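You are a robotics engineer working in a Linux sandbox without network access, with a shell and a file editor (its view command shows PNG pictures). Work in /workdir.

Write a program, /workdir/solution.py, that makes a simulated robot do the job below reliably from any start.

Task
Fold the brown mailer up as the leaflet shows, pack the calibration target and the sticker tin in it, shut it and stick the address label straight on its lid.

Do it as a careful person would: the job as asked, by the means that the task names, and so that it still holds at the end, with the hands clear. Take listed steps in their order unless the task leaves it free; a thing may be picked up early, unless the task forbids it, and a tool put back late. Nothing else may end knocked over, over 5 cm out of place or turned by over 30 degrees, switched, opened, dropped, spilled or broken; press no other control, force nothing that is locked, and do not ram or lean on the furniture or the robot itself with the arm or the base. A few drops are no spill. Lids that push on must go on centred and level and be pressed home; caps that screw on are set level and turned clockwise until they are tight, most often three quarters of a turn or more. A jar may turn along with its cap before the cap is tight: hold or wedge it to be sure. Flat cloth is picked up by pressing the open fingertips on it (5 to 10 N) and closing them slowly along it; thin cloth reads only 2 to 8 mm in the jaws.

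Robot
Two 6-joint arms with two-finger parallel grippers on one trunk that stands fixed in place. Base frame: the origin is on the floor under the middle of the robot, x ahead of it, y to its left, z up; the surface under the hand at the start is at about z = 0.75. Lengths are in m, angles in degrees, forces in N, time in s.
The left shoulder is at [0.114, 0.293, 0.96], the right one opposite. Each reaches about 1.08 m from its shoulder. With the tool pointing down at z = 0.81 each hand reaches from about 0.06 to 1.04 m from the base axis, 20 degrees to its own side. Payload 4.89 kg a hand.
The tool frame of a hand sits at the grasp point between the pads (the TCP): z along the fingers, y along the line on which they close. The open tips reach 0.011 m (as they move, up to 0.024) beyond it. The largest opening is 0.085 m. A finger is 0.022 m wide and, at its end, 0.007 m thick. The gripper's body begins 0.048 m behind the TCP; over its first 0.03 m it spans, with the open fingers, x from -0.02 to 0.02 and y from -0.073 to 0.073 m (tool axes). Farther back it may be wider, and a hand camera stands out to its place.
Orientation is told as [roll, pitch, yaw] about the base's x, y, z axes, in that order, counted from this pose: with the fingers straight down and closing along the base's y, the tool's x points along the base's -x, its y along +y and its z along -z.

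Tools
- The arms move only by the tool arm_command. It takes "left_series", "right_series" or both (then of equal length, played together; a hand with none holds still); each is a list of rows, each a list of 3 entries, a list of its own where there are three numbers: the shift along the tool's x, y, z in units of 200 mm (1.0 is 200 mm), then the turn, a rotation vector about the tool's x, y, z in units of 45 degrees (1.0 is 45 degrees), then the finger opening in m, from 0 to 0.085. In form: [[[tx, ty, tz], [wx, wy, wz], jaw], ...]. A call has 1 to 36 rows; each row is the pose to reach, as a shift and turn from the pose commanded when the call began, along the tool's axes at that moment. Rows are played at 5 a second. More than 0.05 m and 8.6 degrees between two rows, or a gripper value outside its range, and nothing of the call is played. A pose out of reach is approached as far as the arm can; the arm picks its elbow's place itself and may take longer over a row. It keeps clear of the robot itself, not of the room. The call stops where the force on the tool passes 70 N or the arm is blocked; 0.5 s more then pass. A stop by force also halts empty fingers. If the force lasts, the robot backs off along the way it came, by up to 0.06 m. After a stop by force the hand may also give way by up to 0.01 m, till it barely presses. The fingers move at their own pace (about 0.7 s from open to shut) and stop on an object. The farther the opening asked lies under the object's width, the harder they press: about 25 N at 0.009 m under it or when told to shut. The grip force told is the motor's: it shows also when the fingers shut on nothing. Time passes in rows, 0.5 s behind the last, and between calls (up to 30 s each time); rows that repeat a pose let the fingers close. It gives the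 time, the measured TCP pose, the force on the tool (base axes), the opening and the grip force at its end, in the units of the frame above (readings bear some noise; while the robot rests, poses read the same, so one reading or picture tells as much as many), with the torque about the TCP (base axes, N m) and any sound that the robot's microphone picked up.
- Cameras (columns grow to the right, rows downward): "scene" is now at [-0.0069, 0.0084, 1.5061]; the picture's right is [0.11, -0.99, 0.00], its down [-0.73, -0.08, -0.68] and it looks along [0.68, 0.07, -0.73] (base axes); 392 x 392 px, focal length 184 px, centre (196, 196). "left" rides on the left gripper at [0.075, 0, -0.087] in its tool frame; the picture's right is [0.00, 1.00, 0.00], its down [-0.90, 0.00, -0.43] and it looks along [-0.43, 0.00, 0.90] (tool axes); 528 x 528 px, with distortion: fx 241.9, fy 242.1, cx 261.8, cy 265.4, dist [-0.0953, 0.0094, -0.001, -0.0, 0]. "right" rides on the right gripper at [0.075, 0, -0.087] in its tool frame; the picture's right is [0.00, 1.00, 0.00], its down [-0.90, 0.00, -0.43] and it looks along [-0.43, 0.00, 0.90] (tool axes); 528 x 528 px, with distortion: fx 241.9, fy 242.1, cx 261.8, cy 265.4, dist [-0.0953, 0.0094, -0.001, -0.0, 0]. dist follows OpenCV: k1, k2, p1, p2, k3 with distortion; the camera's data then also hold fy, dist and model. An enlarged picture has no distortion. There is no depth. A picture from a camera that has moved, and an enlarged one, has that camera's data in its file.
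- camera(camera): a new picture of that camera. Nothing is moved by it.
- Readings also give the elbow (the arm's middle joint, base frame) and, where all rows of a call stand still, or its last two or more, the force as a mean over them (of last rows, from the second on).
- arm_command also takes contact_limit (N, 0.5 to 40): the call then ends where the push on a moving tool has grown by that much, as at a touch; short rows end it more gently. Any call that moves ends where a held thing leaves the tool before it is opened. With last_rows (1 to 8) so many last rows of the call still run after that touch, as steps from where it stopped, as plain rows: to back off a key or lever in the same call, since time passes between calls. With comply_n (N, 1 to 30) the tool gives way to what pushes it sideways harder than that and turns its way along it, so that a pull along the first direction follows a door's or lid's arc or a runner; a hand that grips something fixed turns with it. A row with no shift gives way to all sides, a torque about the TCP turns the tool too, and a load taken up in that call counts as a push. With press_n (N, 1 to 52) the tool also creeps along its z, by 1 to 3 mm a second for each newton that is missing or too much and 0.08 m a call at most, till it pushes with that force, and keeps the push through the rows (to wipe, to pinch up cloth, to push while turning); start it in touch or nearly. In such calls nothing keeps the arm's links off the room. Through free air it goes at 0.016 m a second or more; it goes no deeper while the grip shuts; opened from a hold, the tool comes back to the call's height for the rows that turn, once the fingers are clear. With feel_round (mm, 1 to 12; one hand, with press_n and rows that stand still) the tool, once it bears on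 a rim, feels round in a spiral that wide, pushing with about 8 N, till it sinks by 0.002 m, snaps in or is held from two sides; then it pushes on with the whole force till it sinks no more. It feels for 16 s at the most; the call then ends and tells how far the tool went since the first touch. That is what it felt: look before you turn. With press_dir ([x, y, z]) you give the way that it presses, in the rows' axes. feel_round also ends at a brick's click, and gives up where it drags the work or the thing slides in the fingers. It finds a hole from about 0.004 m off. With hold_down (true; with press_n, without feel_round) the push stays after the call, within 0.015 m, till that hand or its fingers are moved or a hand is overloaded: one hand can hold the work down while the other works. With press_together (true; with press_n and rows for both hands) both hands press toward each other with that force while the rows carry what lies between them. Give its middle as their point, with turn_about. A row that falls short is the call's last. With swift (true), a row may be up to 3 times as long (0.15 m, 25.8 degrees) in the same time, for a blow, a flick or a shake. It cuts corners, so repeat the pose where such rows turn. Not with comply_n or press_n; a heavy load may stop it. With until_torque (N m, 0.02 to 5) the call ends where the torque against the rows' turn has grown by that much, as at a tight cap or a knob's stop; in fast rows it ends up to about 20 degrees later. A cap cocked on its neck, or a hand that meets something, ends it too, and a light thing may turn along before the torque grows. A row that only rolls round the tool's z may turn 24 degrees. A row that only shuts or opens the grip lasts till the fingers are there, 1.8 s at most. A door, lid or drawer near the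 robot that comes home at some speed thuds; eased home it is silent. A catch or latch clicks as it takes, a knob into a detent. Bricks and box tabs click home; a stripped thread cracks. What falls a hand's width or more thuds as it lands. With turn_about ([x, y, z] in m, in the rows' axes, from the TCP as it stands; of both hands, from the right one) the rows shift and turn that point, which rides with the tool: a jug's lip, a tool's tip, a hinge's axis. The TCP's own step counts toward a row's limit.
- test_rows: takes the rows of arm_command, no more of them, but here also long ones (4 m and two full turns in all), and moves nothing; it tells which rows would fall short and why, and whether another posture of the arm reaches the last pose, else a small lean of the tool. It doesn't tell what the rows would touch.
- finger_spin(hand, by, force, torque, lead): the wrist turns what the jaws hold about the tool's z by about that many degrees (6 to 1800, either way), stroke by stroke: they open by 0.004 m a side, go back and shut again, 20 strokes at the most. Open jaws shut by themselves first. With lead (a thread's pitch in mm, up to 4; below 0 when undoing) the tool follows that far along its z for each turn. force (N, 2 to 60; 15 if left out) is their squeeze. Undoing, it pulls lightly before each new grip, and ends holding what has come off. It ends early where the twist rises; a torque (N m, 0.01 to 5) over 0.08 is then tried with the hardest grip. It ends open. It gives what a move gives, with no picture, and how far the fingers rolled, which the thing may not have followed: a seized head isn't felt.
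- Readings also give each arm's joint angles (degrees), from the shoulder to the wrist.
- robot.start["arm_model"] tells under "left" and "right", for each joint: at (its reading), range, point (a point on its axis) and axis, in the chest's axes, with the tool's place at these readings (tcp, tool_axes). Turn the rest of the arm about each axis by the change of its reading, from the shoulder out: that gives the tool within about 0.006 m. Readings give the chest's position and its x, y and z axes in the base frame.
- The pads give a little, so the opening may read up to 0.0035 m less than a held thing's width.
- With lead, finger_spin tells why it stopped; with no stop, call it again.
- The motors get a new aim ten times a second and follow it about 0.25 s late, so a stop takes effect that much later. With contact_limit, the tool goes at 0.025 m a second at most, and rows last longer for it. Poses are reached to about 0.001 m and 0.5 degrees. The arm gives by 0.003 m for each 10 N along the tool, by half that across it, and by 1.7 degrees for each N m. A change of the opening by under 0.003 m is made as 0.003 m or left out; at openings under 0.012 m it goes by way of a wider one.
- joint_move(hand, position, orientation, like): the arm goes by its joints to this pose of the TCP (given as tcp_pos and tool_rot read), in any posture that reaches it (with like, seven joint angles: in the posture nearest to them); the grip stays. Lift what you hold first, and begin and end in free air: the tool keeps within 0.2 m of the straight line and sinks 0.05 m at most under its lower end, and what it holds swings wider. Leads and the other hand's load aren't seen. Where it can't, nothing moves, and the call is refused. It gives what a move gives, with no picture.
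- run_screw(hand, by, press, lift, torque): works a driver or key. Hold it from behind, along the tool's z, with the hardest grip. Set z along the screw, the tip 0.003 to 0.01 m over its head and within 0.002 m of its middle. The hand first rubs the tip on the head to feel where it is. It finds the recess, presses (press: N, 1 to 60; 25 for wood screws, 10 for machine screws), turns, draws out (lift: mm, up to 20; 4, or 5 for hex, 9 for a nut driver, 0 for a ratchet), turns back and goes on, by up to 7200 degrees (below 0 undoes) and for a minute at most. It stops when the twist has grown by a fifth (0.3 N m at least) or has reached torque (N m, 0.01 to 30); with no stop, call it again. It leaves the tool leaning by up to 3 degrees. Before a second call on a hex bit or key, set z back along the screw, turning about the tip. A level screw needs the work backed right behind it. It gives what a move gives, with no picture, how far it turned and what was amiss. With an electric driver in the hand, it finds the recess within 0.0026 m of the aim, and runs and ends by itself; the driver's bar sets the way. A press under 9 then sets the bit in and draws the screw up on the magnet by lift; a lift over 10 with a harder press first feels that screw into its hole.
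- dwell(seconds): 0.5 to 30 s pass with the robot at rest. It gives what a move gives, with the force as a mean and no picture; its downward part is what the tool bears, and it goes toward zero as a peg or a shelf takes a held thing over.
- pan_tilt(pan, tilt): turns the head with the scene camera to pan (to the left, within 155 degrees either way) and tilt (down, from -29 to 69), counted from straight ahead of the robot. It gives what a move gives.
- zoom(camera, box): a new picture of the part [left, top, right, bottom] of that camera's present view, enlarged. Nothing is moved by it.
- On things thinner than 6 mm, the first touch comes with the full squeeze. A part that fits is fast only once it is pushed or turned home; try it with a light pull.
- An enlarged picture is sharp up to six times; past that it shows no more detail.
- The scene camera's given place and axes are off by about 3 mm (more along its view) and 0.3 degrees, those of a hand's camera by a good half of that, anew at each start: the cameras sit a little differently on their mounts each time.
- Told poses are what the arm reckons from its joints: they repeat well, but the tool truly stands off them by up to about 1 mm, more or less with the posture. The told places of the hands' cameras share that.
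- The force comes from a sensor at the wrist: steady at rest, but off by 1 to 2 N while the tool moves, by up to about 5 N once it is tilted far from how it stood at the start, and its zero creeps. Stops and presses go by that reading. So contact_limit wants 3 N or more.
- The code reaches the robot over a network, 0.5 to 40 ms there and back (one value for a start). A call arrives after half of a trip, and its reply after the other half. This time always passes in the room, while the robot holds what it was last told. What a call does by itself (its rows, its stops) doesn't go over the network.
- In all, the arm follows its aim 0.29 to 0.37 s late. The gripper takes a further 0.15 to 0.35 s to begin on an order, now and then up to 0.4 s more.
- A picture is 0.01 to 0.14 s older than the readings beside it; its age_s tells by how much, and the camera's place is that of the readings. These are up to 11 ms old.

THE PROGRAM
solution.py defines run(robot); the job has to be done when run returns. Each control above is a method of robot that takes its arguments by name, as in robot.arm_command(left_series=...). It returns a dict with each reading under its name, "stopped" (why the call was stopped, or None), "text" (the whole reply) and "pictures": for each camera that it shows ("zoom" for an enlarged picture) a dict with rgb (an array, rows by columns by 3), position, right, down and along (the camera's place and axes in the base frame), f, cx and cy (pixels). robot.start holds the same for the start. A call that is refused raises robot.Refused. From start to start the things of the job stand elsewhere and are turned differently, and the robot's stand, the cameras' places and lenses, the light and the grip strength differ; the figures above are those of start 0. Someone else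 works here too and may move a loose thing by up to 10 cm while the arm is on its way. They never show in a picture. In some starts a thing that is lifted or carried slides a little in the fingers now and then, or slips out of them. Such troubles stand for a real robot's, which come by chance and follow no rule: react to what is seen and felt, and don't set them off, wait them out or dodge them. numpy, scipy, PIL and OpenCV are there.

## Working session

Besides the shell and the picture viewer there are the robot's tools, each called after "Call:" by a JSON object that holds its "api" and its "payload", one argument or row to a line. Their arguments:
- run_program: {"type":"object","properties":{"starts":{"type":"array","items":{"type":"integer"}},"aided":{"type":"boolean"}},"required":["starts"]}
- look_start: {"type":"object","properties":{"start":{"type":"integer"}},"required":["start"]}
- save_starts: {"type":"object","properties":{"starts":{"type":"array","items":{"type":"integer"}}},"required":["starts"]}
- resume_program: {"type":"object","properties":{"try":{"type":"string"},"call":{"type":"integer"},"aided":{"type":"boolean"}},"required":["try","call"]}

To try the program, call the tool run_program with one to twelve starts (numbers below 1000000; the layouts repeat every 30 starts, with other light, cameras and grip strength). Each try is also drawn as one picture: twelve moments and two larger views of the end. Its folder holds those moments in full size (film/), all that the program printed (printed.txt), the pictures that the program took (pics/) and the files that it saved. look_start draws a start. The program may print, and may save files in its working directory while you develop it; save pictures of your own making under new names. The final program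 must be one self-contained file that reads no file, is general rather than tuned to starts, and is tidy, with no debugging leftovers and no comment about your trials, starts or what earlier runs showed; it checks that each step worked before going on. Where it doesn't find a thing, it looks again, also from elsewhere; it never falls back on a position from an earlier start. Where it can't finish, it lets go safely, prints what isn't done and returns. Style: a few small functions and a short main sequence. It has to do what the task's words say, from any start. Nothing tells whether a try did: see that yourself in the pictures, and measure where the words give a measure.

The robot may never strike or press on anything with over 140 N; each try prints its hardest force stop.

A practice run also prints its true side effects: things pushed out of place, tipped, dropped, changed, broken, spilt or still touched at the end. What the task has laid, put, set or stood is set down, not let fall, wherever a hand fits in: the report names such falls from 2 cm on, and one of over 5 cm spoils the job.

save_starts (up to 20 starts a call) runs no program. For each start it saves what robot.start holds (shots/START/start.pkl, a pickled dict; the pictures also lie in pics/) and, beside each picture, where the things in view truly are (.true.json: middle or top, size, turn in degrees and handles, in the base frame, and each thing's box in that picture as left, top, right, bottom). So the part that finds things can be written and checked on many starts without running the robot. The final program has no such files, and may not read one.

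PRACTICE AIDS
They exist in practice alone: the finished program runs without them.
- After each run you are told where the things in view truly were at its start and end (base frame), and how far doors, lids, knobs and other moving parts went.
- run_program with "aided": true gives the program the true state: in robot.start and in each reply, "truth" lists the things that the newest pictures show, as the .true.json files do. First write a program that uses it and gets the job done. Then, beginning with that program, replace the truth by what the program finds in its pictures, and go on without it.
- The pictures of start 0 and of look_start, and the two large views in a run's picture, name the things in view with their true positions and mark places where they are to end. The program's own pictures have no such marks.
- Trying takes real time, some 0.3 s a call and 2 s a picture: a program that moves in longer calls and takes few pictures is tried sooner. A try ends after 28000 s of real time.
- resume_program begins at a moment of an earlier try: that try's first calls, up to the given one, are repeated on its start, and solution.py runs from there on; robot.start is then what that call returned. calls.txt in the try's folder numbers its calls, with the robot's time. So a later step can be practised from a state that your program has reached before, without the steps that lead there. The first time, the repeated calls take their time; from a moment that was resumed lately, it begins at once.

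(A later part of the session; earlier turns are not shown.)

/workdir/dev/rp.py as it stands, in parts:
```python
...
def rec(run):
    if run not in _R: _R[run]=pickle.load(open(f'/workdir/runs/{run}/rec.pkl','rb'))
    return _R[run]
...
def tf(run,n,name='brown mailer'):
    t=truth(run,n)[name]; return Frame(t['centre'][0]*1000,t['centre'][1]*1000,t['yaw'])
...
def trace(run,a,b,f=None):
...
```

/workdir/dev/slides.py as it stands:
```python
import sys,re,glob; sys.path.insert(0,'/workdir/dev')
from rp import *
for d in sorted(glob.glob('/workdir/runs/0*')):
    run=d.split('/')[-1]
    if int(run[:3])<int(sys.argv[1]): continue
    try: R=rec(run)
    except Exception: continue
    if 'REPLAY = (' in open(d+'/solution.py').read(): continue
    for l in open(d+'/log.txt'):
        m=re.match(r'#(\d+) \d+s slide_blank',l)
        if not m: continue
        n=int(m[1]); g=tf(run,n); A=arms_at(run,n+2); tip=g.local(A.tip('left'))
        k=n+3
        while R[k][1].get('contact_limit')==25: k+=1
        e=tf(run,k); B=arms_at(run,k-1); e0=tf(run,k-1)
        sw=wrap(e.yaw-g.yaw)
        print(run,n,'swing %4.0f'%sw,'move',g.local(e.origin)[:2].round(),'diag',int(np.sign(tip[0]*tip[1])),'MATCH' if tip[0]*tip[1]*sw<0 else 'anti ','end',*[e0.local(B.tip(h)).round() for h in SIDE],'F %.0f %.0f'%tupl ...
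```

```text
truly, parts that move: brown mailer right inner wall turns from 90 (shut) to 0 (open) degrees: -0 at the start, -0 to 110.4 on the way, 93.5 at the end; brown mailer right wall top turns from 90 (shut) to 0 (open) degrees: -0 at the start, -0.8 to 96.6 on the way, 85.8 at the end; brown mailer right front ear turns from 90 (shut) to 0 (open) degrees: -0 at the start, -12.6 to 115.8 on the way, 89.4 at the end; brown mailer right outer wall turns from 90 (shut) to 0 (open) degrees: -0 at the start, -0 to 90.4 on the way, 89.5 at the end; brown mailer left inner wall turns from 90 (shut) to 0 (open) degrees: -0 at the start, -0 to 109.9 on the way, 92.3 at the end; brown mailer left wall top turns from 90 (shut) to 0 (open) degrees: -0 at the start, -0 to 98.2 on the way, 87 at the end; brown mailer right back ear turns from 90 (shut) to 0 (open) degrees: 0 at the start, -30.8 to 115.9 on the way, 89.4 at the end; brown mailer left outer wall turns from 90 (shut) to 0 (open) degrees: -0 at the start, -0 to 90.4 on the way, 89.5 at the end

start 39: the program ran to its end; ended at 538 s after 278 calls; force stops 0; side effects: none; picture: runs/059_start39/film.png
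truly, at the start (base frame, m): brown mailer middle [0.556, 0.105, 0.751], turned -85.0 degrees; calibration target middle [0.642, 0.429, 0.766], turned -32.0 degrees; brown mailer inside top [0.56, 0.105, 0.753], turned -85.0 degrees; sticker tin middle [0.693, 0.498, 0.766], turned -44.0 degrees; address label middle [0.606, -0.26, 0.825], turned -113.0 degrees; brown mailer right inner wall middle [0.572, -0.076, 0.751], turned to -0.0 degrees (shut 90.0, open 0.0); brown mailer right wall top middle [0.569, -0.044, 0.751], turned to -0.0 degrees (shut 90.0, open 0.0); brown mailer right outer wall middle [0.566, -0.012, 0.751], turned to -0.0 degrees (shut 90.0, open 0.0); brown mailer right front ear middle [0.487, -0.009, 0.751], turned to -0.0 degrees (shut 90.0, open 0.0); brown mailer right back ear middle [0.644, 0.005, 0.751], turned to 0.0 degrees (shut 90.0, open 0.0); label feeder middle [0.663, -0.283, 0.787], turned -113.0 degrees; brown mailer right lid wing middle [0.724, 0.021, 0.751], turned to 0.0 degrees (shut 90.0, open 0.0); brown mailer front wall middle [0.476, 0.098, 0.751], turned to 0.0 degrees (shut 90.0, open 0.0); kitting board middle [0.665, 0.46, 0.754], turned -37.0 degrees; brown mailer back wall middle [0.636, 0.112, 0.751], turned to -0.0 degrees (shut 90.0, open 0.0); brown mailer lid middle [0.715, 0.119, 0.751], turned to -0.0 degrees (shut 90.0, open 0.0)
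truly, at the end (base frame, m): address label middle [0.503, 0.039, 0.809], turned -90.0 degrees; brown mailer right wall top middle [0.504, -0.025, 0.81], turned to 87.7 degrees (shut 90.0, open 0.0); brown mailer left wall top middle [0.503, 0.145, 0.81], turned to 88.0 degrees (shut 90.0, open 0.0); brown mailer right lid wing middle [0.505, -0.015, 0.786], turned to 95.7 degrees (shut 90.0, open 0.0); brown mailer left lid wing middle [0.504, 0.136, 0.786], turned to 94.6 degrees (shut 90.0, open 0.0); brown mailer right outer wall middle [0.504, -0.028, 0.781], turned to 89.5 degrees (shut 90.0, open 0.0); brown mailer left outer wall middle [0.503, 0.149, 0.781], turned to 89.5 degrees (shut 90.0, open 0.0); brown mailer right inner wall middle [0.504, -0.021, 0.782], turned to 91.6 degrees (shut 90.0, open 0.0); brown mailer left inner wall middle [0.503, 0.142, 0.782], turned to 91.3 degrees (shut 90.0, open 0.0); brown mailer lid middle [0.504, 0.06, 0.807], turned to 91.5 degrees (shut 90.0, open 0.0); brown mailer back wall middle [0.554, 0.06, 0.781], turned to 91.2 degrees (shut 90.0, open 0.0); brown mailer front wall middle [0.452, 0.06, 0.78], turned to 89.3 degrees (shut 90.0, open 0.0); brown mailer tuck flap middle [0.455, 0.06, 0.779], turned to 88.0 degrees (shut 90.0, open 0.0); label feeder middle [0.663, -0.283, 0.787], turned -113.0 degrees; kitting board middle [0.665, 0.46, 0.754], turned -37.0 degrees
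truly, parts that move: brown mailer right inner wall turns from 90 (shut) to 0 (open) degrees: -0 at the start, -0 to 109.4 on the way, 91.6 at the end; brown mailer right wall top turns from 90 (shut) to 0 (open) degrees: -0 at the start, -0.8 to 97.7 on the way, 87.7 at the end; brown mailer right outer wall turns from 90 (shut) to 0 (open) degrees: -0 at the start, -0 to 90.4 on the way, 89.5 at the end; brown mailer right front ear turns from 90 (shut) to 0 (open) degrees: -0 at the start, -11.7 to 111.9 on the way, 89.4 at the end; brown mailer right back ear turns from 90 (shut) to 0 (open) degrees: 0 at the start, -46.3 to 115.9 on the way, 89.4 at the end; brown mailer right lid wing turns from 90 (shut) to 0 (open) degrees: 0 at the start, 0 to 167.4 on the way, 95.7 at the end; brown mailer front wall turns from 90 (shut) to 0 (open) degrees: 0 at the start, 0 to 140.4 on the way, 89.3 at the end; brown mailer back wall turns from 90 (shut) to 0 (open) degrees: -0 at the start, -0 to 153.1 on the way, 91.2 at the end

start 42: the program ran to its end; ended at 543 s after 278 calls; force stops 0; side effects: none; picture: runs/059_start42/film.png
truly, at the start (base frame, m): brown mailer middle [0.64, 0.171, 0.751], turned -131.0 degrees; calibration target middle [0.634, 0.509, 0.766], turned 109.0 degrees; brown mailer inside top [0.643, 0.168, 0.753], turned -131.0 degrees; sticker tin middle [0.551, 0.488, 0.766], turned 97.0 degrees; address label middle [0.533, -0.278, 0.825], turned -70.0 degrees; kitting board middle [0.597, 0.499, 0.754], turned 104.0 degrees; brown mailer right inner wall middle [0.522, 0.033, 0.751], turned to -0.0 degrees (shut 90.0, open 0.0); brown mailer right wall top middle [0.542, 0.057, 0.751], turned to -0.0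 degrees (shut 90.0, open 0.0); brown mailer right back ear middle [0.63, 0.038, 0.751], turned to 0.0 degrees (shut 90.0, open 0.0); brown mailer right outer wall middle [0.563, 0.081, 0.751], turned to -0.0 degrees (shut 90.0, open 0.0); brown mailer left front ear middle [0.65, 0.304, 0.751], turned to -0.0 degrees (shut 90.0, open 0.0); brown mailer right lid wing middle [0.697, -0.008, 0.751], turned to 0.0 degrees (shut 90.0, open 0.0); brown mailer right front ear middle [0.51, 0.14, 0.751], turned to -0.0 degrees (shut 90.0, open 0.0); brown mailer back wall middle [0.701, 0.118, 0.751], turned to -0.0 degrees (shut 90.0, open 0.0); brown mailer lid middle [0.761, 0.067, 0.751], turned to -0.0 degrees (shut 90.0, open 0.0); label feeder middle [0.591, -0.258, 0.787], turned -70.0 degrees
truly, at the end (base frame, m): address label middle [0.51, 0.055, 0.809], turned -91.0 degrees; brown mailer right wall top middle [0.512, -0.008, 0.81], turned to 85.6 degrees (shut 90.0, open 0.0); brown mailer left wall top middle [0.511, 0.162, 0.81], turned to 88.8 degrees (shut 90.0, open 0.0); brown mailer right lid wing middle [0.513, 0.001, 0.786], turned to 94.6 degrees (shut 90.0, open 0.0); brown mailer right outer wall middle [0.512, -0.012, 0.781], turned to 89.5 degrees (shut 90.0, open 0.0); brown mailer left lid wing middle [0.512, 0.151, 0.786], turned to 96.3 degrees (shut 90.0, open 0.0); brown mailer right inner wall middle [0.511, -0.005, 0.782], turned to 93.7 degrees (shut 90.0, open 0.0); brown mailer left outer wall middle [0.51, 0.165, 0.781], turned to 89.5 degrees (shut 90.0, open 0.0); brown mailer left inner wall middle [0.511, 0.158, 0.781], turned to 90.5 degrees (shut 90.0, open 0.0); brown mailer lid middle [0.511, 0.077, 0.807], turned to 91.5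 degrees (shut 90.0, open 0.0); brown mailer front wall middle [0.459, 0.076, 0.78], turned to 89.3 degrees (shut 90.0, open 0.0); brown mailer tuck flap middle [0.462, 0.076, 0.779], turned to 88.0 degrees (shut 90.0, open 0.0); brown mailer back wall middle [0.562, 0.077, 0.781], turned to 91.2 degrees (shut 90.0, open 0.0); label feeder middle [0.591, -0.258, 0.787], turned -70.0 degrees; kitting board middle [0.597, 0.499, 0.754], turned 104.0 degrees
truly, parts that move: brown mailer right inner wall turns from 90 (shut) to 0 (open) degrees: -0 at the start, -0 to 110.4 on the way, 93.7 at the end; brown mailer right wall top turns from 90 (shut) to 0 (open) degrees: -0 at the start, -0.9 to 92.3 on the way, 85.6 at the end; brown mailer right back ear turns from 90 (shut) to 0 (open) degrees: 0 at the start, -28.5 to 113.6 on the way, 89.4 at the end; brown mailer right outer wall turns from 90 (shut) to 0 (open) degrees: -0 at the start, -0 to 90.4 on the way, 89.5 at the end; brown mailer left front ear turns from 90 (shut) to 0 (open) degrees: -0 at the start, -11.9 to 115 on the way, 89.4 at the end; brown mailer right lid wing turns from 90 (shut) to 0 (open) degrees: 0 at the start, 0 to 165.7 on the way, 94.6 at the end; brown mailer right front ear turns from 90 (shut) to 0 (open) degrees: -0 at the start, -11.9 to 112.3 on the way, 89.4 at the end; brown mailer back wall turns from 90 (shut) to 0 (open) degrees: -0 at the start, -0.6 to 148.5 on the way, 91.2 at the end

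start 45: the program ran to its end; ended at 562 s after 297 calls; force stops 0; side effects: none; picture: runs/059_start45/film.png
truly, at the start (base frame, m): brown mailer middle [0.694, -0.027, 0.751], turned -117.0 degrees; calibration target middle [0.761, 0.318, 0.766], turned 98.0 degrees; brown mailer inside top [0.698, -0.028, 0.753], turned -117.0 degrees; sticker tin middle [0.675, 0.314, 0.766], turned 86.0 degrees; address label middle [0.616, -0.354, 0.825], turned -91.0 degrees; label feeder middle [0.677, -0.355, 0.787], turned -91.0 degrees; brown mailer right inner wall middle [0.613, -0.188, 0.751], turned to -0.0 degrees (shut 90.0, open 0.0); kitting board middle [0.723, 0.316, 0.754], turned 93.0 degrees; brown mailer left front ear middle [0.672, 0.105, 0.751], turned to -0.0 degrees (shut 90.0, open 0.0); brown mailer right wall top middle [0.627, -0.16, 0.751], turned to -0.0 degrees (shut 90.0, open 0.0); brown mailer right outer wall middle [0.641, -0.131, 0.751], turned to -0.0 degrees (shut 90.0, open 0.0); brown mailer right front ear middle [0.575, -0.087, 0.751], turned to -0.0 degrees (shut 90.0, open 0.0); brown mailer left inner wall middle [0.776, 0.135, 0.751], turned to -0.0 degrees (shut 90.0, open 0.0); brown mailer left wall top middle [0.762, 0.107, 0.751], turned to -0.0 degrees (shut 90.0, open 0.0); brown mailer right back ear middle [0.716, -0.158, 0.751], turned to 0.0 degrees (shut 90.0, open 0.0); brown mailer left outer wall middle [0.747, 0.078, 0.751], turned to -0.0 degrees (shut 90.0, open 0.0)
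truly, at the end (base frame, m): address label middle [0.612, -0.017, 0.809], turned -90.0 degrees; brown mailer right wall top middle [0.61, -0.084, 0.81], turned to 86.0 degrees (shut 90.0, open 0.0); brown mailer left wall top middle [0.612, 0.087, 0.81], turned to 89.1 degrees (shut 90.0, open 0.0); brown mailer right lid wing middle [0.611, -0.074, 0.786], turned to 94.3 degrees (shut 90.0, open 0.0); brown mailer left lid wing middle [0.613, 0.076, 0.786], turned to 95.3 degrees (shut 90.0, open 0.0); brown mailer right outer wall middle [0.61, -0.087, 0.781], turned to 89.5 degrees (shut 90.0, open 0.0); brown mailer right inner wall middle [0.61, -0.08, 0.782], turned to 93.3 degrees (shut 90.0, open 0.0); brown mailer left outer wall middle [0.612, 0.09, 0.781], turned to 89.5 degrees (shut 90.0, open 0.0); brown mailer left inner wall middle [0.612, 0.083, 0.781], turned to 90.2 degrees (shut 90.0, open 0.0); brown mailer lid middle [0.611, 0.001, 0.807], turned to 91.5 degrees (shut 90.0, open 0.0); brown mailer front wall middle [0.559, 0.002, 0.78], turned to 89.3 degrees (shut 90.0, open 0.0); brown mailer tuck flap middle [0.562, 0.002, 0.779], turned to 88.0 degrees (shut 90.0, open 0.0); brown mailer back wall middle [0.662, 0.001, 0.781], turned to 91.2 degrees (shut 90.0, open 0.0); label feeder middle [0.677, -0.355, 0.787], turned -91.0 degrees; kitting board middle [0.723, 0.316, 0.754], turned 93.0 degrees
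truly, parts that move: brown mailer right inner wall turns from 90 (shut) to 0 (open) degrees: -0 at the start, -0 to 109.8 on the way, 93.3 at the end; brown mailer left front ear turns from 90 (shut) to 0 (open) degrees: -0 at the start, -11 to 113 on the way, 89.4 at the end; brown mailer right wall top turns from 90 (shut) to 0 (open) degrees: -0 at the start, -0.9 to 90 on the way, 86 at the end; brown mailer right outer wall turns from 90 (shut) to 0 (open) degrees: -0 at the start, -0 to 90.4 on the way, 89.5 at the end; brown mailer right front ear turns from 90 (shut) to 0 (open) degrees: -0 at the start, -11 to 116.6 on the way, 89.4 at the end; brown mailer left inner wall turns from 90 (shut) to 0 (open) degrees: -0 at the start, -0 to 109.2 on the way, 90.2 at the end; brown mailer left wall top turns from 90 (shut) to 0 (open) degrees: -0 at the start, -0 to 98.2 on the way, 89.1 at the end; brown mailer right back ear turns from 90 (shut) to 0 (open) degrees: 0 at the start, -27.8 to 114.7 on the way, 89.5 at the end

start 46: the program ran to its end; ended at 600 s after 307 calls; force stops 0; side effects: none; picture: runs/059_start46/film.png
truly, at the start (base frame, m): brown mailer middle [0.708, -0.011, 0.751], turned 177.0 degrees; calibration target middle [0.685, 0.346, 0.766], turned 35.0 degrees; brown mailer inside top [0.707, -0.015, 0.753], turned 177.0 degrees; sticker tin middle [0.642, 0.421, 0.766], turned 23.0 degrees; address label middle [0.582, -0.338, 0.825], turned -90.0 degrees; label feeder middle [0.643, -0.338, 0.787], turned -90.0 degrees; brown mailer right lid wing middle [0.6, -0.165, 0.751], turned to 0.0 degrees (shut 90.0, open 0.0); brown mailer tuck flap middle [0.694, -0.245, 0.751], turned to -0.0 degrees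 (shut 90.0, open 0.0); brown mailer lid middle [0.698, -0.17, 0.751], turned to -0.0 degrees (shut 90.0, open 0.0); kitting board middle [0.666, 0.379, 0.754], turned 30.0 degrees; brown mailer right back ear middle [0.596, -0.084, 0.751], turned to 0.0 degrees (shut 90.0, open 0.0); brown mailer back wall middle [0.703, -0.092, 0.751], turned to -0.0 degrees (shut 90.0, open 0.0); brown mailer left lid wing middle [0.796, -0.176, 0.751], turned to 0.0 degrees (shut 90.0, open 0.0); brown mailer right front ear middle [0.605, 0.074, 0.751], turned to -0.0 degrees (shut 90.0, open 0.0); brown mailer left back ear middle [0.81, -0.096, 0.751], turned to 0.0 degrees (shut 90.0, open 0.0); brown mailer right outer wall middle [0.59, -0.004, 0.751], turned to -0.0 degrees (shut 90.0, open 0.0)
truly, at the end (base frame, m): address label middle [0.555, 0.039, 0.809], turned -90.0 degrees; brown mailer right wall top middle [0.554, -0.025, 0.81], turned to 87.2 degrees (shut 90.0, open 0.0); brown mailer left wall top middle [0.555, 0.146, 0.809], turned to 91.3 degrees (shut 90.0, open 0.0); brown mailer right lid wing middle [0.555, -0.014, 0.786], turned to 96.9 degrees (shut 90.0, open 0.0); brown mailer right outer wall middle [0.554, -0.028, 0.781], turned to 89.5 degrees (shut 90.0, open 0.0); brown mailer left lid wing middle [0.556, 0.135, 0.786], turned to 96.0 degrees (shut 90.0, open 0.0); brown mailer right inner wall middle [0.554, -0.021, 0.782], turned to 92.0 degrees (shut 90.0, open 0.0); brown mailer left outer wall middle [0.555, 0.149, 0.781], turned to 89.5 degrees (shut 90.0, open 0.0); brown mailer left inner wall middle [0.555, 0.142, 0.781], turned to 87.9 degrees (shut 90.0, open 0.0); brown mailer lid middle [0.555, 0.06, 0.807], turned to 91.5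 degrees (shut 90.0, open 0.0); brown mailer back wall middle [0.605, 0.06, 0.781], turned to 91.2 degrees (shut 90.0, open 0.0); brown mailer front wall middle [0.503, 0.061, 0.78], turned to 89.3 degrees (shut 90.0, open 0.0); brown mailer tuck flap middle [0.506, 0.061, 0.779], turned to 88.0 degrees (shut 90.0, open 0.0); kitting board middle [0.666, 0.379, 0.754], turned 30.0 degrees; label feeder middle [0.643, -0.338, 0.787], turned -90.0 degrees
truly, parts that move: brown mailer right lid wing turns from 90 (shut) to 0 (open) degrees: 0 at the start, 0 to 169.6 on the way, 96.9 at the end; brown mailer tuck flap turns from 90 (shut) to 0 (open) degrees: -0 at the start, -0 to 104.8 on the way, 88 at the end; brown mailer lid turns from 90 (shut) to 0 (open) degrees: -0 at the start, -0.4 to 91.5 on the way, 91.5 at the end; brown mailer right back ear turns from 90 (shut) to 0 (open) degrees: 0 at the start, -30.3 to 115.2 on the way, 89.4 at the end; brown mailer back wall turns from 90 (shut) to 0 (open) degrees: -0 at the start, -0 to 149 on the way, 91.2 at the end; brown mailer left lid wing turns from 90 (shut) to 0 (open) degrees: 0 at the start, 0 to 168.1 on the way, 96 at the end; brown mailer right front ear turns from 90 (shut) to 0 (open) degrees: -0 at the start, -17.7 to 112.3 on the way, 89.4 at the end; brown mailer left back ear turns from 90 (shut) to 0 (open) degrees: 0 at the start, -30.3 to 114.1 on the way, 89.4 at the end

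start 47: the program ran to its end; ended at 545 s after 282 calls; force stops 0; side effects: none; picture: runs/059_start47/film.png
truly, at the start (base frame, m): brown mailer middle [0.626, 0.021, 0.751], turned -65.0 degrees; calibration target middle [0.8, 0.4, 0.766], turned 143.0 degrees; brown mailer inside top [0.63, 0.023, 0.753], turned -65.0 degrees; sticker tin middle [0.743, 0.336, 0.766], turned 131.0 degrees; address label middle [0.613, -0.326, 0.825], turned -82.0 degrees; label feeder middle [0.674, -0.317, 0.787], turned -82.0 degrees; brown mailer right inner wall middle [0.704, -0.143, 0.751], turned to -0.0 degrees (shut 90.0, open 0.0); brown mailer right wall top middle [0.69, -0.114, 0.751], turned to -0.0 degrees (shut 90.0, open 0.0); brown mailer right outer wall middle [0.676, -0.085, 0.751], turned to -0.0 degrees (shut 90.0, open 0.0); brown mailer right front ear middle [0.6, -0.11, 0.751], turned to -0.0 degrees (shut 90.0, open 0.0); kitting board middle [0.775, 0.372, 0.754], turned 138.0 degrees; brown mailer right back ear middle [0.743, -0.042, 0.751], turned to 0.0 degrees (shut 90.0, open 0.0); brown mailer left inner wall middle [0.548, 0.185, 0.751], turned to -0.0 degrees (shut 90.0, open 0.0); brown mailer left lid wing middle [0.728, 0.178, 0.751], turned to 0.0 degrees (shut 90.0, open 0.0); brown mailer left back ear middle [0.651, 0.152, 0.751], turned to 0.0 degrees (shut 90.0, open 0.0); brown mailer left wall top middle [0.562, 0.157, 0.751], turned to -0.0 degrees (shut 90.0, open 0.0)
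truly, at the end (base frame, m): address label middle [0.564, 0.037, 0.809], turned -88.0 degrees; brown mailer right wall top middle [0.565, -0.027, 0.81], turned to 84.2 degrees (shut 90.0, open 0.0); brown mailer left wall top middle [0.561, 0.143, 0.81], turned to 89.2 degrees (shut 90.0, open 0.0); brown mailer right lid wing middle [0.566, -0.017, 0.786], turned to 95.8 degrees (shut 90.0, open 0.0); brown mailer left lid wing middle [0.562, 0.133, 0.786], turned to 94.7 degrees (shut 90.0, open 0.0); brown mailer right outer wall middle [0.565, -0.031, 0.781], turned to 89.5 degrees (shut 90.0, open 0.0); brown mailer right inner wall middle [0.565, -0.024, 0.782], turned to 95.1 degrees (shut 90.0, open 0.0); brown mailer left outer wall middle [0.561, 0.146, 0.781], turned to 89.5 degrees (shut 90.0, open 0.0); brown mailer left inner wall middle [0.561, 0.139, 0.781], turned to 90.1 degrees (shut 90.0, open 0.0); brown mailer lid middle [0.563, 0.058, 0.807], turned to 91.5 degrees (shut 90.0, open 0.0); brown mailer front wall middle [0.511, 0.057, 0.78], turned to 89.3 degrees (shut 90.0, open 0.0); brown mailer tuck flap middle [0.514, 0.057, 0.779], turned to 88.0 degrees (shut 90.0, open 0.0); brown mailer back wall middle [0.614, 0.059, 0.781], turned to 91.2 degrees (shut 90.0, open 0.0); label feeder middle [0.674, -0.317, 0.787], turned -82.0 degrees; kitting board middle [0.775, 0.372, 0.754], turned 138.0 degrees
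truly, parts that move: brown mailer right inner wall turns from 90 (shut) to 0 (open) degrees: -0 at the start, -0 to 109.8 on the way, 95.1 at the end; brown mailer right wall top turns from 90 (shut) to 0 (open) degrees: -0 at the start, -0.9 to 93.1 on the way, 84.2 at the end; brown mailer right outer wall turns from 90 (shut) to 0 (open) degrees: -0 at the start, -0 to 90.4 on the way, 89.5 at the end; brown mailer right front ear turns from 90 (shut) to 0 (open) degrees: -0 at the start, -13.1 to 115.8 on the way, 89.4 at the end; brown mailer right back ear turns from 90 (shut) to 0 (open) degrees: 0 at the start, -28.5 to 116.2 on the way, 89.5 at the end; brown mailer left inner wall turns from 90 (shut) to 0 (open) degrees: -0 at the start, -0 to 109.2 on the way, 90.1 at the end; brown mailer left lid wing turns from 90 (shut) to 0 (open) degrees: 0 at the start, 0 to 165.9 on the way, 94.7 at the end; brown mailer left back ear turns from 90 (shut) to 0 (open) degrees: 0 at the start, -28.5 to 112.7 on the way, 89.4 at the end

start 49: the program ran to its end; ended at 559 s after 280 calls; force stops 0; side effects: none; picture: runs/059_start49/film.png
truly, at the start (base frame, m): brown mailer middle [0.67, 0.088, 0.751], turned -61.0 degrees; calibration target middle [0.809, 0.395, 0.766], turned 86.0 degrees; brown mailer inside top [0.673, 0.09, 0.753], turned -61.0 degrees; sticker tin middle [0.724, 0.408, 0.766], turned 74.0 degrees; address label middle [0.652, -0.252, 0.825], turned -118.0 degrees; label feeder middle [0.705, -0.281, 0.787], turned -118.0 degrees; brown mailer right front ear middle [0.654, -0.044, 0.751], turned to -0.0 degrees (shut 90.0, open 0.0); brown mailer right inner wall middle [0.759, -0.07, 0.751], turned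 to -0.0 degrees (shut 90.0, open 0.0); brown mailer right wall top middle [0.744, -0.042, 0.751], turned to -0.0 degrees (shut 90.0, open 0.0); brown mailer right outer wall middle [0.728, -0.014, 0.751], turned to -0.0 degrees (shut 90.0, open 0.0); brown mailer front wall middle [0.6, 0.049, 0.751], turned to 0.0 degrees (shut 90.0, open 0.0); brown mailer left inner wall middle [0.581, 0.246, 0.751], turned to -0.0 degrees (shut 90.0, open 0.0); brown mailer left wall top middle [0.596, 0.219, 0.751], turned to -0.0 degrees (shut 90.0, open 0.0); brown mailer right back ear middle [0.792, 0.034, 0.751], turned to 0.0 degrees (shut 90.0, open 0.0); brown mailer left outer wall middle [0.612, 0.191, 0.751], turned to -0.0 degrees (shut 90.0, open 0.0); brown mailer left back ear middle [0.686, 0.221, 0.751], turned to 0.0 degrees (shut 90.0, open 0.0)
truly, at the end (base frame, m): address label middle [0.559, 0.042, 0.809], turned -90.0 degrees; brown mailer right wall top middle [0.558, -0.024, 0.81], turned to 87.9 degrees (shut 90.0, open 0.0); brown mailer left wall top middle [0.561, 0.146, 0.81], turned to 87.7 degrees (shut 90.0, open 0.0); brown mailer right lid wing middle [0.56, -0.013, 0.786], turned to 97.0 degrees (shut 90.0, open 0.0); brown mailer right outer wall middle [0.558, -0.028, 0.781], turned to 89.5 degrees (shut 90.0, open 0.0); brown mailer left lid wing middle [0.562, 0.136, 0.786], turned to 96.2 degrees (shut 90.0, open 0.0); brown mailer right inner wall middle [0.558, -0.02, 0.782], turned to 91.4 degrees (shut 90.0, open 0.0); brown mailer left outer wall middle [0.561, 0.15, 0.781], turned to 89.5 degrees (shut 90.0, open 0.0); brown mailer left inner wall middle [0.561, 0.142, 0.782], turned to 91.5 degrees (shut 90.0, open 0.0);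 brown mailer lid middle [0.56, 0.061, 0.807], turned to 91.5 degrees (shut 90.0, open 0.0); brown mailer back wall middle [0.61, 0.06, 0.781], turned to 91.2 degrees (shut 90.0, open 0.0); brown mailer front wall middle [0.508, 0.062, 0.78], turned to 89.3 degrees (shut 90.0, open 0.0); brown mailer tuck flap middle [0.511, 0.062, 0.779], turned to 88.0 degrees (shut 90.0, open 0.0); label feeder middle [0.705, -0.281, 0.787], turned -118.0 degrees; kitting board middle [0.771, 0.4, 0.754], turned 81.0 degrees
truly, parts that move: brown mailer right front ear turns from 90 (shut) to 0 (open) degrees: -0 at the start, -11.9 to 117.2 on the way, 89.4 at the end; brown mailer right inner wall turns from 90 (shut) to 0 (open) degrees: -0 at the start, -0 to 101.7 on the way, 91.4 at the end; brown mailer right wall top turns from 90 (shut) to 0 (open) degrees: -0 at the start, -1 to 94.2 on the way, 87.9 at the end; brown mailer right outer wall turns from 90 (shut) to 0 (open) degrees: -0 at the start, -0 to 90.4 on the way, 89.5 at the end; brown mailer front wall turns from 90 (shut) to 0 (open) degrees: 0 at the start, 0 to 140.5 on the way, 89.3 at the end; brown mailer left inner wall turns from 90 (shut) to 0 (open) degrees: -0 at the start, -0 to 109.5 on the way, 91.5 at the end; brown mailer left wall top turns from 90 (shut) to 0 (open) degrees: -0 at the start, -0 to 98.2 on the way, 87.7 at the end; brown mailer right back ear turns from 90 (shut) to 0 (open) degrees: 0 at the start, -31.4 to 116.8 on the way, 89.4 at the end

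start 71: the program ran to its end; ended at 552 s after 288 calls; force stops 0; side effects: none; picture: runs/059_start71/film.png
truly, at the start (base frame, m): brown mailer middle [0.554, 0.001, 0.751], turned -53.0 degrees; calibration target middle [0.544, 0.431, 0.766], turned -99.0 degrees; brown mailer inside top [0.557, 0.003, 0.753], turned -53.0 degrees; sticker tin middle [0.628, 0.41, 0.766], turned -111.0 degrees; address label middle [0.486, -0.265, 0.825], turned -80.0 degrees; brown mailer right front ear middle [0.555, -0.133, 0.751], turned to -0.0 degrees (shut 90.0, open 0.0); brown mailer right outer wall middle [0.624, -0.093, 0.751], turned to -0.0 degrees (shut 90.0, open 0.0); label feeder middle [0.546, -0.254, 0.787], turned -80.0 degrees; brown mailer front wall middle [0.49, -0.047, 0.751], turned to 0.0 degrees (shut 90.0, open 0.0); brown mailer right wall top middle [0.644, -0.119, 0.751], turned to -0.0 degrees (shut 90.0, open 0.0); brown mailer right inner wall middle [0.663, -0.144, 0.751], turned to -0.0 degrees (shut 90.0, open 0.0); brown mailer right back ear middle [0.681, -0.037, 0.751], turned to 0.0 degrees (shut 90.0, open 0.0); brown mailer back wall middle [0.618, 0.049, 0.751], turned to -0.0 degrees (shut 90.0, open 0.0); brown mailer left front ear middle [0.426, 0.039, 0.751], turned to -0.0 degrees (shut 90.0, open 0.0); kitting board middle [0.581, 0.422, 0.754], turned -104.0 degrees; brown mailer left lid wing middle [0.622, 0.175, 0.751], turned to 0.0 degrees (shut 90.0, open 0.0)
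truly, at the end (base frame, m): address label middle [0.46, 0.069, 0.809], turned -90.0 degrees; brown mailer right wall top middle [0.459, 0.004, 0.81], turned to 88.4 degrees (shut 90.0, open 0.0); brown mailer left wall top middle [0.458, 0.175, 0.81], turned to 89.2 degrees (shut 90.0, open 0.0); brown mailer right lid wing middle [0.46, 0.015, 0.786], turned to 95.5 degrees (shut 90.0, open 0.0); brown mailer left lid wing middle [0.459, 0.164, 0.786], turned to 96.8 degrees (shut 90.0, open 0.0); brown mailer right outer wall middle [0.459, 0.001, 0.781], turned to 89.5 degrees (shut 90.0, open 0.0); brown mailer left outer wall middle [0.458, 0.178, 0.781], turned to 89.5 degrees (shut 90.0, open 0.0); brown mailer right inner wall middle [0.459, 0.008, 0.782], turned to 90.9 degrees (shut 90.0, open 0.0); brown mailer left inner wall middle [0.458, 0.171, 0.781], turned to 90.1 degrees (shut 90.0, open 0.0); brown mailer lid middle [0.459, 0.09, 0.807], turned to 91.5 degrees (shut 90.0, open 0.0); brown mailer back wall middle [0.509, 0.09, 0.781], turned to 91.2 degrees (shut 90.0, open 0.0); brown mailer front wall middle [0.407, 0.089, 0.78], turned to 89.3 degrees (shut 90.0, open 0.0); brown mailer tuck flap middle [0.41, 0.089, 0.779], turned to 88.0 degrees (shut 90.0, open 0.0); label feeder middle [0.546, -0.254, 0.787], turned -80.0 degrees; kitting board middle [0.581, 0.422, 0.754], turned -104.0 degrees
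truly, parts that move: brown mailer right front ear turns from 90 (shut) to 0 (open) degrees: -0 at the start, -5.2 to 116.9 on the way, 89.4 at the end; brown mailer right outer wall turns from 90 (shut) to 0 (open) degrees: -0 at the start, -0 to 90.4 on the way, 89.5 at the end; brown mailer front wall turns from 90 (shut) to 0 (open) degrees: 0 at the start, 0 to 137.3 on the way, 89.3 at the end; brown mailer right wall top turns from 90 (shut) to 0 (open) degrees: -0 at the start, -0.9 to 97.2 on the way, 88.4 at the end; brown mailer right inner wall turns from 90 (shut) to 0 (open) degrees: -0 at the start, -0 to 109.4 on the way, 90.9 at the end; brown mailer right back ear turns from 90 (shut) to 0 (open) degrees: 0 at the start, -28.2 to 117.4 on the way, 89.4 at the end; brown mailer back wall turns from 90 (shut) to 0 (open) degrees: -0 at the start, -0 to 148.4 on the way, 91.2 at the end; brown mailer left front ear turns from 90 (shut) to 0 (open) degrees: -0 at the start, -5.2 to 111.9 on the way, 89.4 at the end
```

```bash
cd /workdir; cp -r src keep/src_v4; dev/lg.sh -s 059 | grep -v -E "feeder|lid height|inside|PRINT The|sticker tin \(" | cut -c1-140; python3 dev/slides.py 59 | cut -c1-130
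```

```text
== runs/059_start35
AGAIN #24 41s slide_to_station
AGAIN #28 45s slide_blank
end #299 581s real 671s cpu 24s |lid92 tuck88
== runs/059_start37
AGAIN #25 48s slide_to_station
AGAIN #29 52s slide_blank
   #274 label (561.4,35.9,-87.7) err(3.1,-3.6,1.3) tilt21 sup 0.77
end #293 571s real 642s cpu 24s |lid92 tuck88
== runs/059_start38
end #278 539s real 631s cpu 22s |lid92 tuck88
== runs/059_start39
   #50 mailer (465.8,58.1,-86.0) err(-0.4,-4.2,-0.0) sup 0.78 front=86 back=29 lid=11 |front80 back38
end #278 538s real 647s cpu 22s |lid92 tuck88
== runs/059_start42
   #259 label (507.4,58.2,-86.4) err(-1.2,-0.6,1.6) tilt39 sup 0.85
end #278 543s real 623s cpu 23s |lid92 tuck88
== runs/059_start45
AGAIN #24 38s slide_to_station
AGAIN #28 42s slide_blank
   #278 label (608.0,-22.4,-89.4) err(2.4,-4.0,0.6) tilt36 sup 0.83
end #297 562s real 638s cpu 24s |lid92 tuck88
== runs/059_start46
   #24 mailer (655.5,-29.4,307.4) err(68.2,40.1,114.4) sup 0.13 |
AGAIN #28 52s slide_to_station
AGAIN #32 65s slide_blank
   #35 row 26 (right): the force on the tool changed by as mu
AGAIN #40 86s slide_to_station
AGAIN #44 90s slide_blank
end #307 600s real 694s cpu 35s |tuck88 lid92
== runs/059_start47
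end #282 545s real 623s cpu 22s |lid92 tuck88
== runs/059_start49
end #280 559s real 681s cpu 23s |lid92 tuck88
== runs/059_start71
   #25  right hand out of reach, approached as far as the arm can: r
PRINT Backing out because the arm was stopped (a pose is out of reach).
   #30 mailer (419.9,91.9,-92.3) err(-0.9,-0.1,-0.3) sup 0.51 front=94 |
AGAIN #30 45s raise_front_wall
end #288 552s real 655s cpu 24s |tuck88 lid92
059_start35 16 swing   56 move [ 55. -53.] diag 1 anti  end [-153.  -72.    2.] [152.  70.   3.] F 0 1 jump 112 
059_start35 28 swing    2 move [ 4. -6.] diag 1 anti  end [-154.  -71.    3.] [151.  71.   3.] F 0 0 jump 8 
059_start37 16 swing   69 move [166.  96.] diag 1 anti  end [-153.  -72.    3.] [150.  73.   2.] F 1 1 jump 192 
059_start37 29 swing    8 move [ 10. -18.] diag 1 anti  end [-152.  -73.    3.] [152.  73.   3.] F 2 1 jump 21 
059_start38 16 swing  -23 move [-115.  -71.] diag -1 anti  end [-152.   73.    3.] [151. -73.   3.] F 1 1 jump 135 
059_start39 16 swing   -1 move [ 39. -90.] diag -1 anti  end [-153.   71.    2.] [151. -72.   2.] F 0 1 jump 98 
059_start42 16 swing   34 move [174. -61.] diag 1 anti  end [-151.  -72.    2.] [152.  74.   3.] F 1 1 jump 184 
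059_start45 16 swing   20 move [  22. -118.] diag 1 anti  end [-152.  -72.    3.] [151.  73.   3.] F 1 1 jump 120 
059_start45 28 swing    1 move [0. 0.] diag 1 anti  end [-152.  -72.    3.] [153.  72.   2.] F 0 1 jump 2 
059_start46 16 swing   16 move [ -3. -36.] diag 1 anti  end [-153.  -70.    3.] [152.  72.   3.] F 1 0 jump 36 
059_start46 32 swing   54 move [111. -49.] diag 1 anti  end [-153.  -70.    3.] [153.  72.   3.] F 2 0 jump 121 
059_start46 44 swing   19 move [ 10. -70.] diag 1 anti  end [-151.  -73.    3.] [152.  74.   3.] F 1 0 jump 71 
059_start47 16 swing  -23 move [-80. -83.] diag -1 anti  end [-153.   72.    2.] [152. -70.   3.] F 1 1 jump 115 
059_start49 16 swing  -28 move [ -51. -149.] diag -1 anti  end [-154.   72.    3.] [152. -70.   2.] F 1 1 jump 158 
059_start71 16 swing  -39 move [-153.  -53.] diag 1 MATCH end [-153.  -71.    2.] [152.  73.   3.] F 1 1 jump 161 
```

```bash
cd /workdir; sed -n 1,22p runs/059_start71/log.txt | cut -c1-150; python3 - <<'E'
import sys; sys.path.insert(0,'/workdir/dev')
from rp import *
run='059_start71'
trace(run,19,42,tf(run,24))
print(rec(run)[25][2]['text'][:1500])
print(len(rec(run)[25][1]['right_series']))
E
```

```text
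#0 0s survey
   #4 feeder (543.1,-249.6,279.7) err(-4.9,-2.1,-0.3) sup 0.61
   edge 394.0 -90.0 board (582.8,423.0,76.2) err(-1.4,1.5,0.2) blank (554.3,2.3,307.0) err(-0.8,1.0,0.0) [ 0.09 -0.48  0.02  0.07 -0.01  0.03] [-1.69 
   #12 mailer (554.4,2.2,307.0) err(-0.7,1.0,0.0) sup 0.94 | 
#12 15s slide_to_station
   #16 mailer (554.7,1.7,307.1) err(-0.2,1.0,0.1) sup 0.89 | 
#16 19s slide_blank
   #24 mailer (419.8,91.7,-92.3) err(-0.7,-0.2,-0.3) sup 0.83 | 
#24 37s raise_front_wall
   #25  right hand out of reach, approached as far as the arm can: r
PRINT Backing out because the arm was stopped (a pose is out of reach).
   #30 mailer (419.9,91.9,-92.3) err(-0.9,-0.1,-0.3) sup 0.51 front=94 | 
   #30 mailer (419.7,91.8,-92.3) err(-0.8,-0.3,-0.3) sup 0.83 | 
#30 45s raise_front_wall
   #33 stopped in row 3 (left hand): the force on the tool changed by as much
   #42 mailer (421.8,91.8,-92.5) err(-1.8,0.7,-0.5) sup 0.92 front=82 | front81
#42 75s crease_back_wall
   #45 stopped in row 3 (left hand): the force on the tool changed by as much
   #56 mailer (421.1,94.4,-92.2) err(-1.4,0.1,-0.2) sup 0.94 front=80 back=35 lid=5 | front79 back38
#56 107s raise_back_wall
   #59 stopped in row 3 (right hand): the force on the tool changed by as muc
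   #70 mailer (418.3,95.0,-91.3) err(-1.0,0.2,-0.3) sup 0.90 front=80 back=84 lid=4 | front79 Rbe-12 back87 Lbe-12
19 33s arm 24 L[-142.3  -76.1    2.5] F[-0.8  0.7  0.4] j0.0 R[145.1  64.6   2.5] F[0.3 0.3 1.2] j0.0   (array([0., 0.]), 0, 0) Lfe-3
20 34s arm 4 L[-146.2  -81.2  111.7] F[ 0.  -0.5  0.1] j0.0 R[149.4  69.1 111.5] F[0.1 0.4 0.8] j0.0   (array([0., 0.]), 0, 0) 
21 36s arm 6 L[-148.5  -11.1  240. ] F[-0.1  1.1 -1. ] j0.0 R[151.4  -0.8 239.8] F[-0.2 -0.2 -0.1] j0.0   (array([0., 0.]), 0, 0) 
22 37s dwe 0 L[-148.5  -11.1  240.1] F[-0.1  0.4 -1.3] j0.0 R[151.2  -0.6 239.7] F[ 0.   0.  -0.2] j0.0   (array([0., 0.]), 0, 0) 
25 40s arm 10 L[15.2 28.4 90.8] F[ 0.5  0.  -0.2] j0.0 R[  31.3 -122.   -15.7] F[0.2 1.  1.3] j0.0   (array([0., 0.]), 0, 0) 
26 43s arm 11 L[-148.7  -11.2  239.9] F[0.4 0.9 0.2] j0.0 R[153.6  -1.8 239.3] F[-0.1 -0.2 -0.1] j0.0   (array([0., 0.]), 0, 0) 
27 44s arm 1 L[-150.6   -4.7  239.8] F[-0.4  0.6 -0.3] j0.0 R[150.6   5.2 239.7] F[-0.1 -0.1  0.2] j0.0   (array([0., 0.]), 0, 0) 
28 45s dwe 0 L[-150.4   -4.8  239.9] F[-0.4 -0.   0. ] j0.0 R[150.6   5.1 239.6] F[ 0.  -0.3  0.2] j0.0   (array([0., 0.]), 0, 0) 
31 50s arm 10 L[13.7 26.8 89.1] F[-0.1 -0.  -0.2] j0.0 R[  30.9 -122.7  -16.1] F[0.1 0.6 1.2] j0.0   (array([0., 0.]), 0, 0) 
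32 51s arm 3 L[13.  26.4 10.2] F[0.7 0.1 0.7] j0.0   (array([0., 0.]), 0, 0) 
33 52s arm 3 L[13.  26.2  7.4] F[0.3 1.  1.3] j0.0 stopped in row 3 (left hand): the force   (array([0., 0.]), 0, 0) 
34 54s arm 5 L[13.1 26.2  7. ] F[-2.5 -1.7 23.3] j0.0   (array([0., 0.]), 0, 0) 
35 60s arm 30 R[ 16.3 -29.7  28.7] F[-0.2 -1.3  8.3] j0.0   (array([1., 2.]), 0, 0) Rfe-4 front137 Lfe-4
36 69s dwe 0 L[13.1 27.8  6.9] F[-1.1  2.2 24.6] j0.0 R[ 16.3 -29.7  28.2] F[ 0.1 -1.2  7.7] j0.0   (array([1., 2.]), 0, 0) Rfe-5 Lfe-5
37 71s arm 7 R[ 44.7 -87.1  92.3] F[-0.2  0.4  0.3] j0.0   (array([1., 2.]), 0, 0) front81
38 72s arm 5 L[-30.8  44.1 107. ] F[ 0.6  0.4 -0.5] j0.0   (array([1., 1.]), 0, 0) 
39 74s arm 6 L[-151.1   -6.1  236.6] F[-0.   0.2 -1. ] j0.0 R[149.5   4.6 242.7] F[ 0.3  0.1 -0.1] j0.0   (array([1., 1.]), 0, 0) 
40 75s dwe 0 L[-150.9   -6.1  236.6] F[-0.4 -0.2 -0.7] j0.0 R[149.4   4.7 242.5] F[ 0.1 -0.2  0.1] j0.0   (array([1., 1.]), 0, 0) 
time_s: 40.2
left_tcp_pos: [0.4579, 0.0746, 0.8623]
left_tool_rot: [-0.3, 25.1, -2.1]
left_wrist_force: [0.0, -0.5, -0.2]
left_ft_torque: [0.06, 0.01, -0.08]
left_width: 0.0
left_grip_force: 22.9
left_joint angles: [22.1, 25.1, 0.0, 99.5, 101.0, 81.3, 18.3]
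left_elbow: [0.225, 0.3459, 1.345]
right_tcp_pos: [0.2878, 0.0555, 0.7545]
right_tool_rot: [25.3, -20.0, -11.4]
right_wrist_force: [1.0, -0.2, 1.3]
right_ft_torque: [-0.03, 0.2, 0.11]
right_width: 0.0
right_grip_force: 21.4
right_joint angles: [52.0, 37.5, 0.0, 135.9, 204.9, 94.9, 57.5]
right_elbow: [0.214, -0.212, 1.2971]
right hand out of reach, approached as far as the arm can: row 10 (row 10: the arm would meet the robot's body; short by 0.003 m and 0.0 degrees)
left joints allow a turn about the tool's z of: [190.0, -150.0]
right joints allow a turn about the tool's z of: [110.0, 0.0]
chest position: [-0.0, -0.0001, 0.9601]
chest axes: [[1.0, 0.0, 0.0], [0.0, 1.0, -0.0001], [0.0, 0.0001, 1.0]]
head pan, tilt: [7.2, 47.8]
10
```

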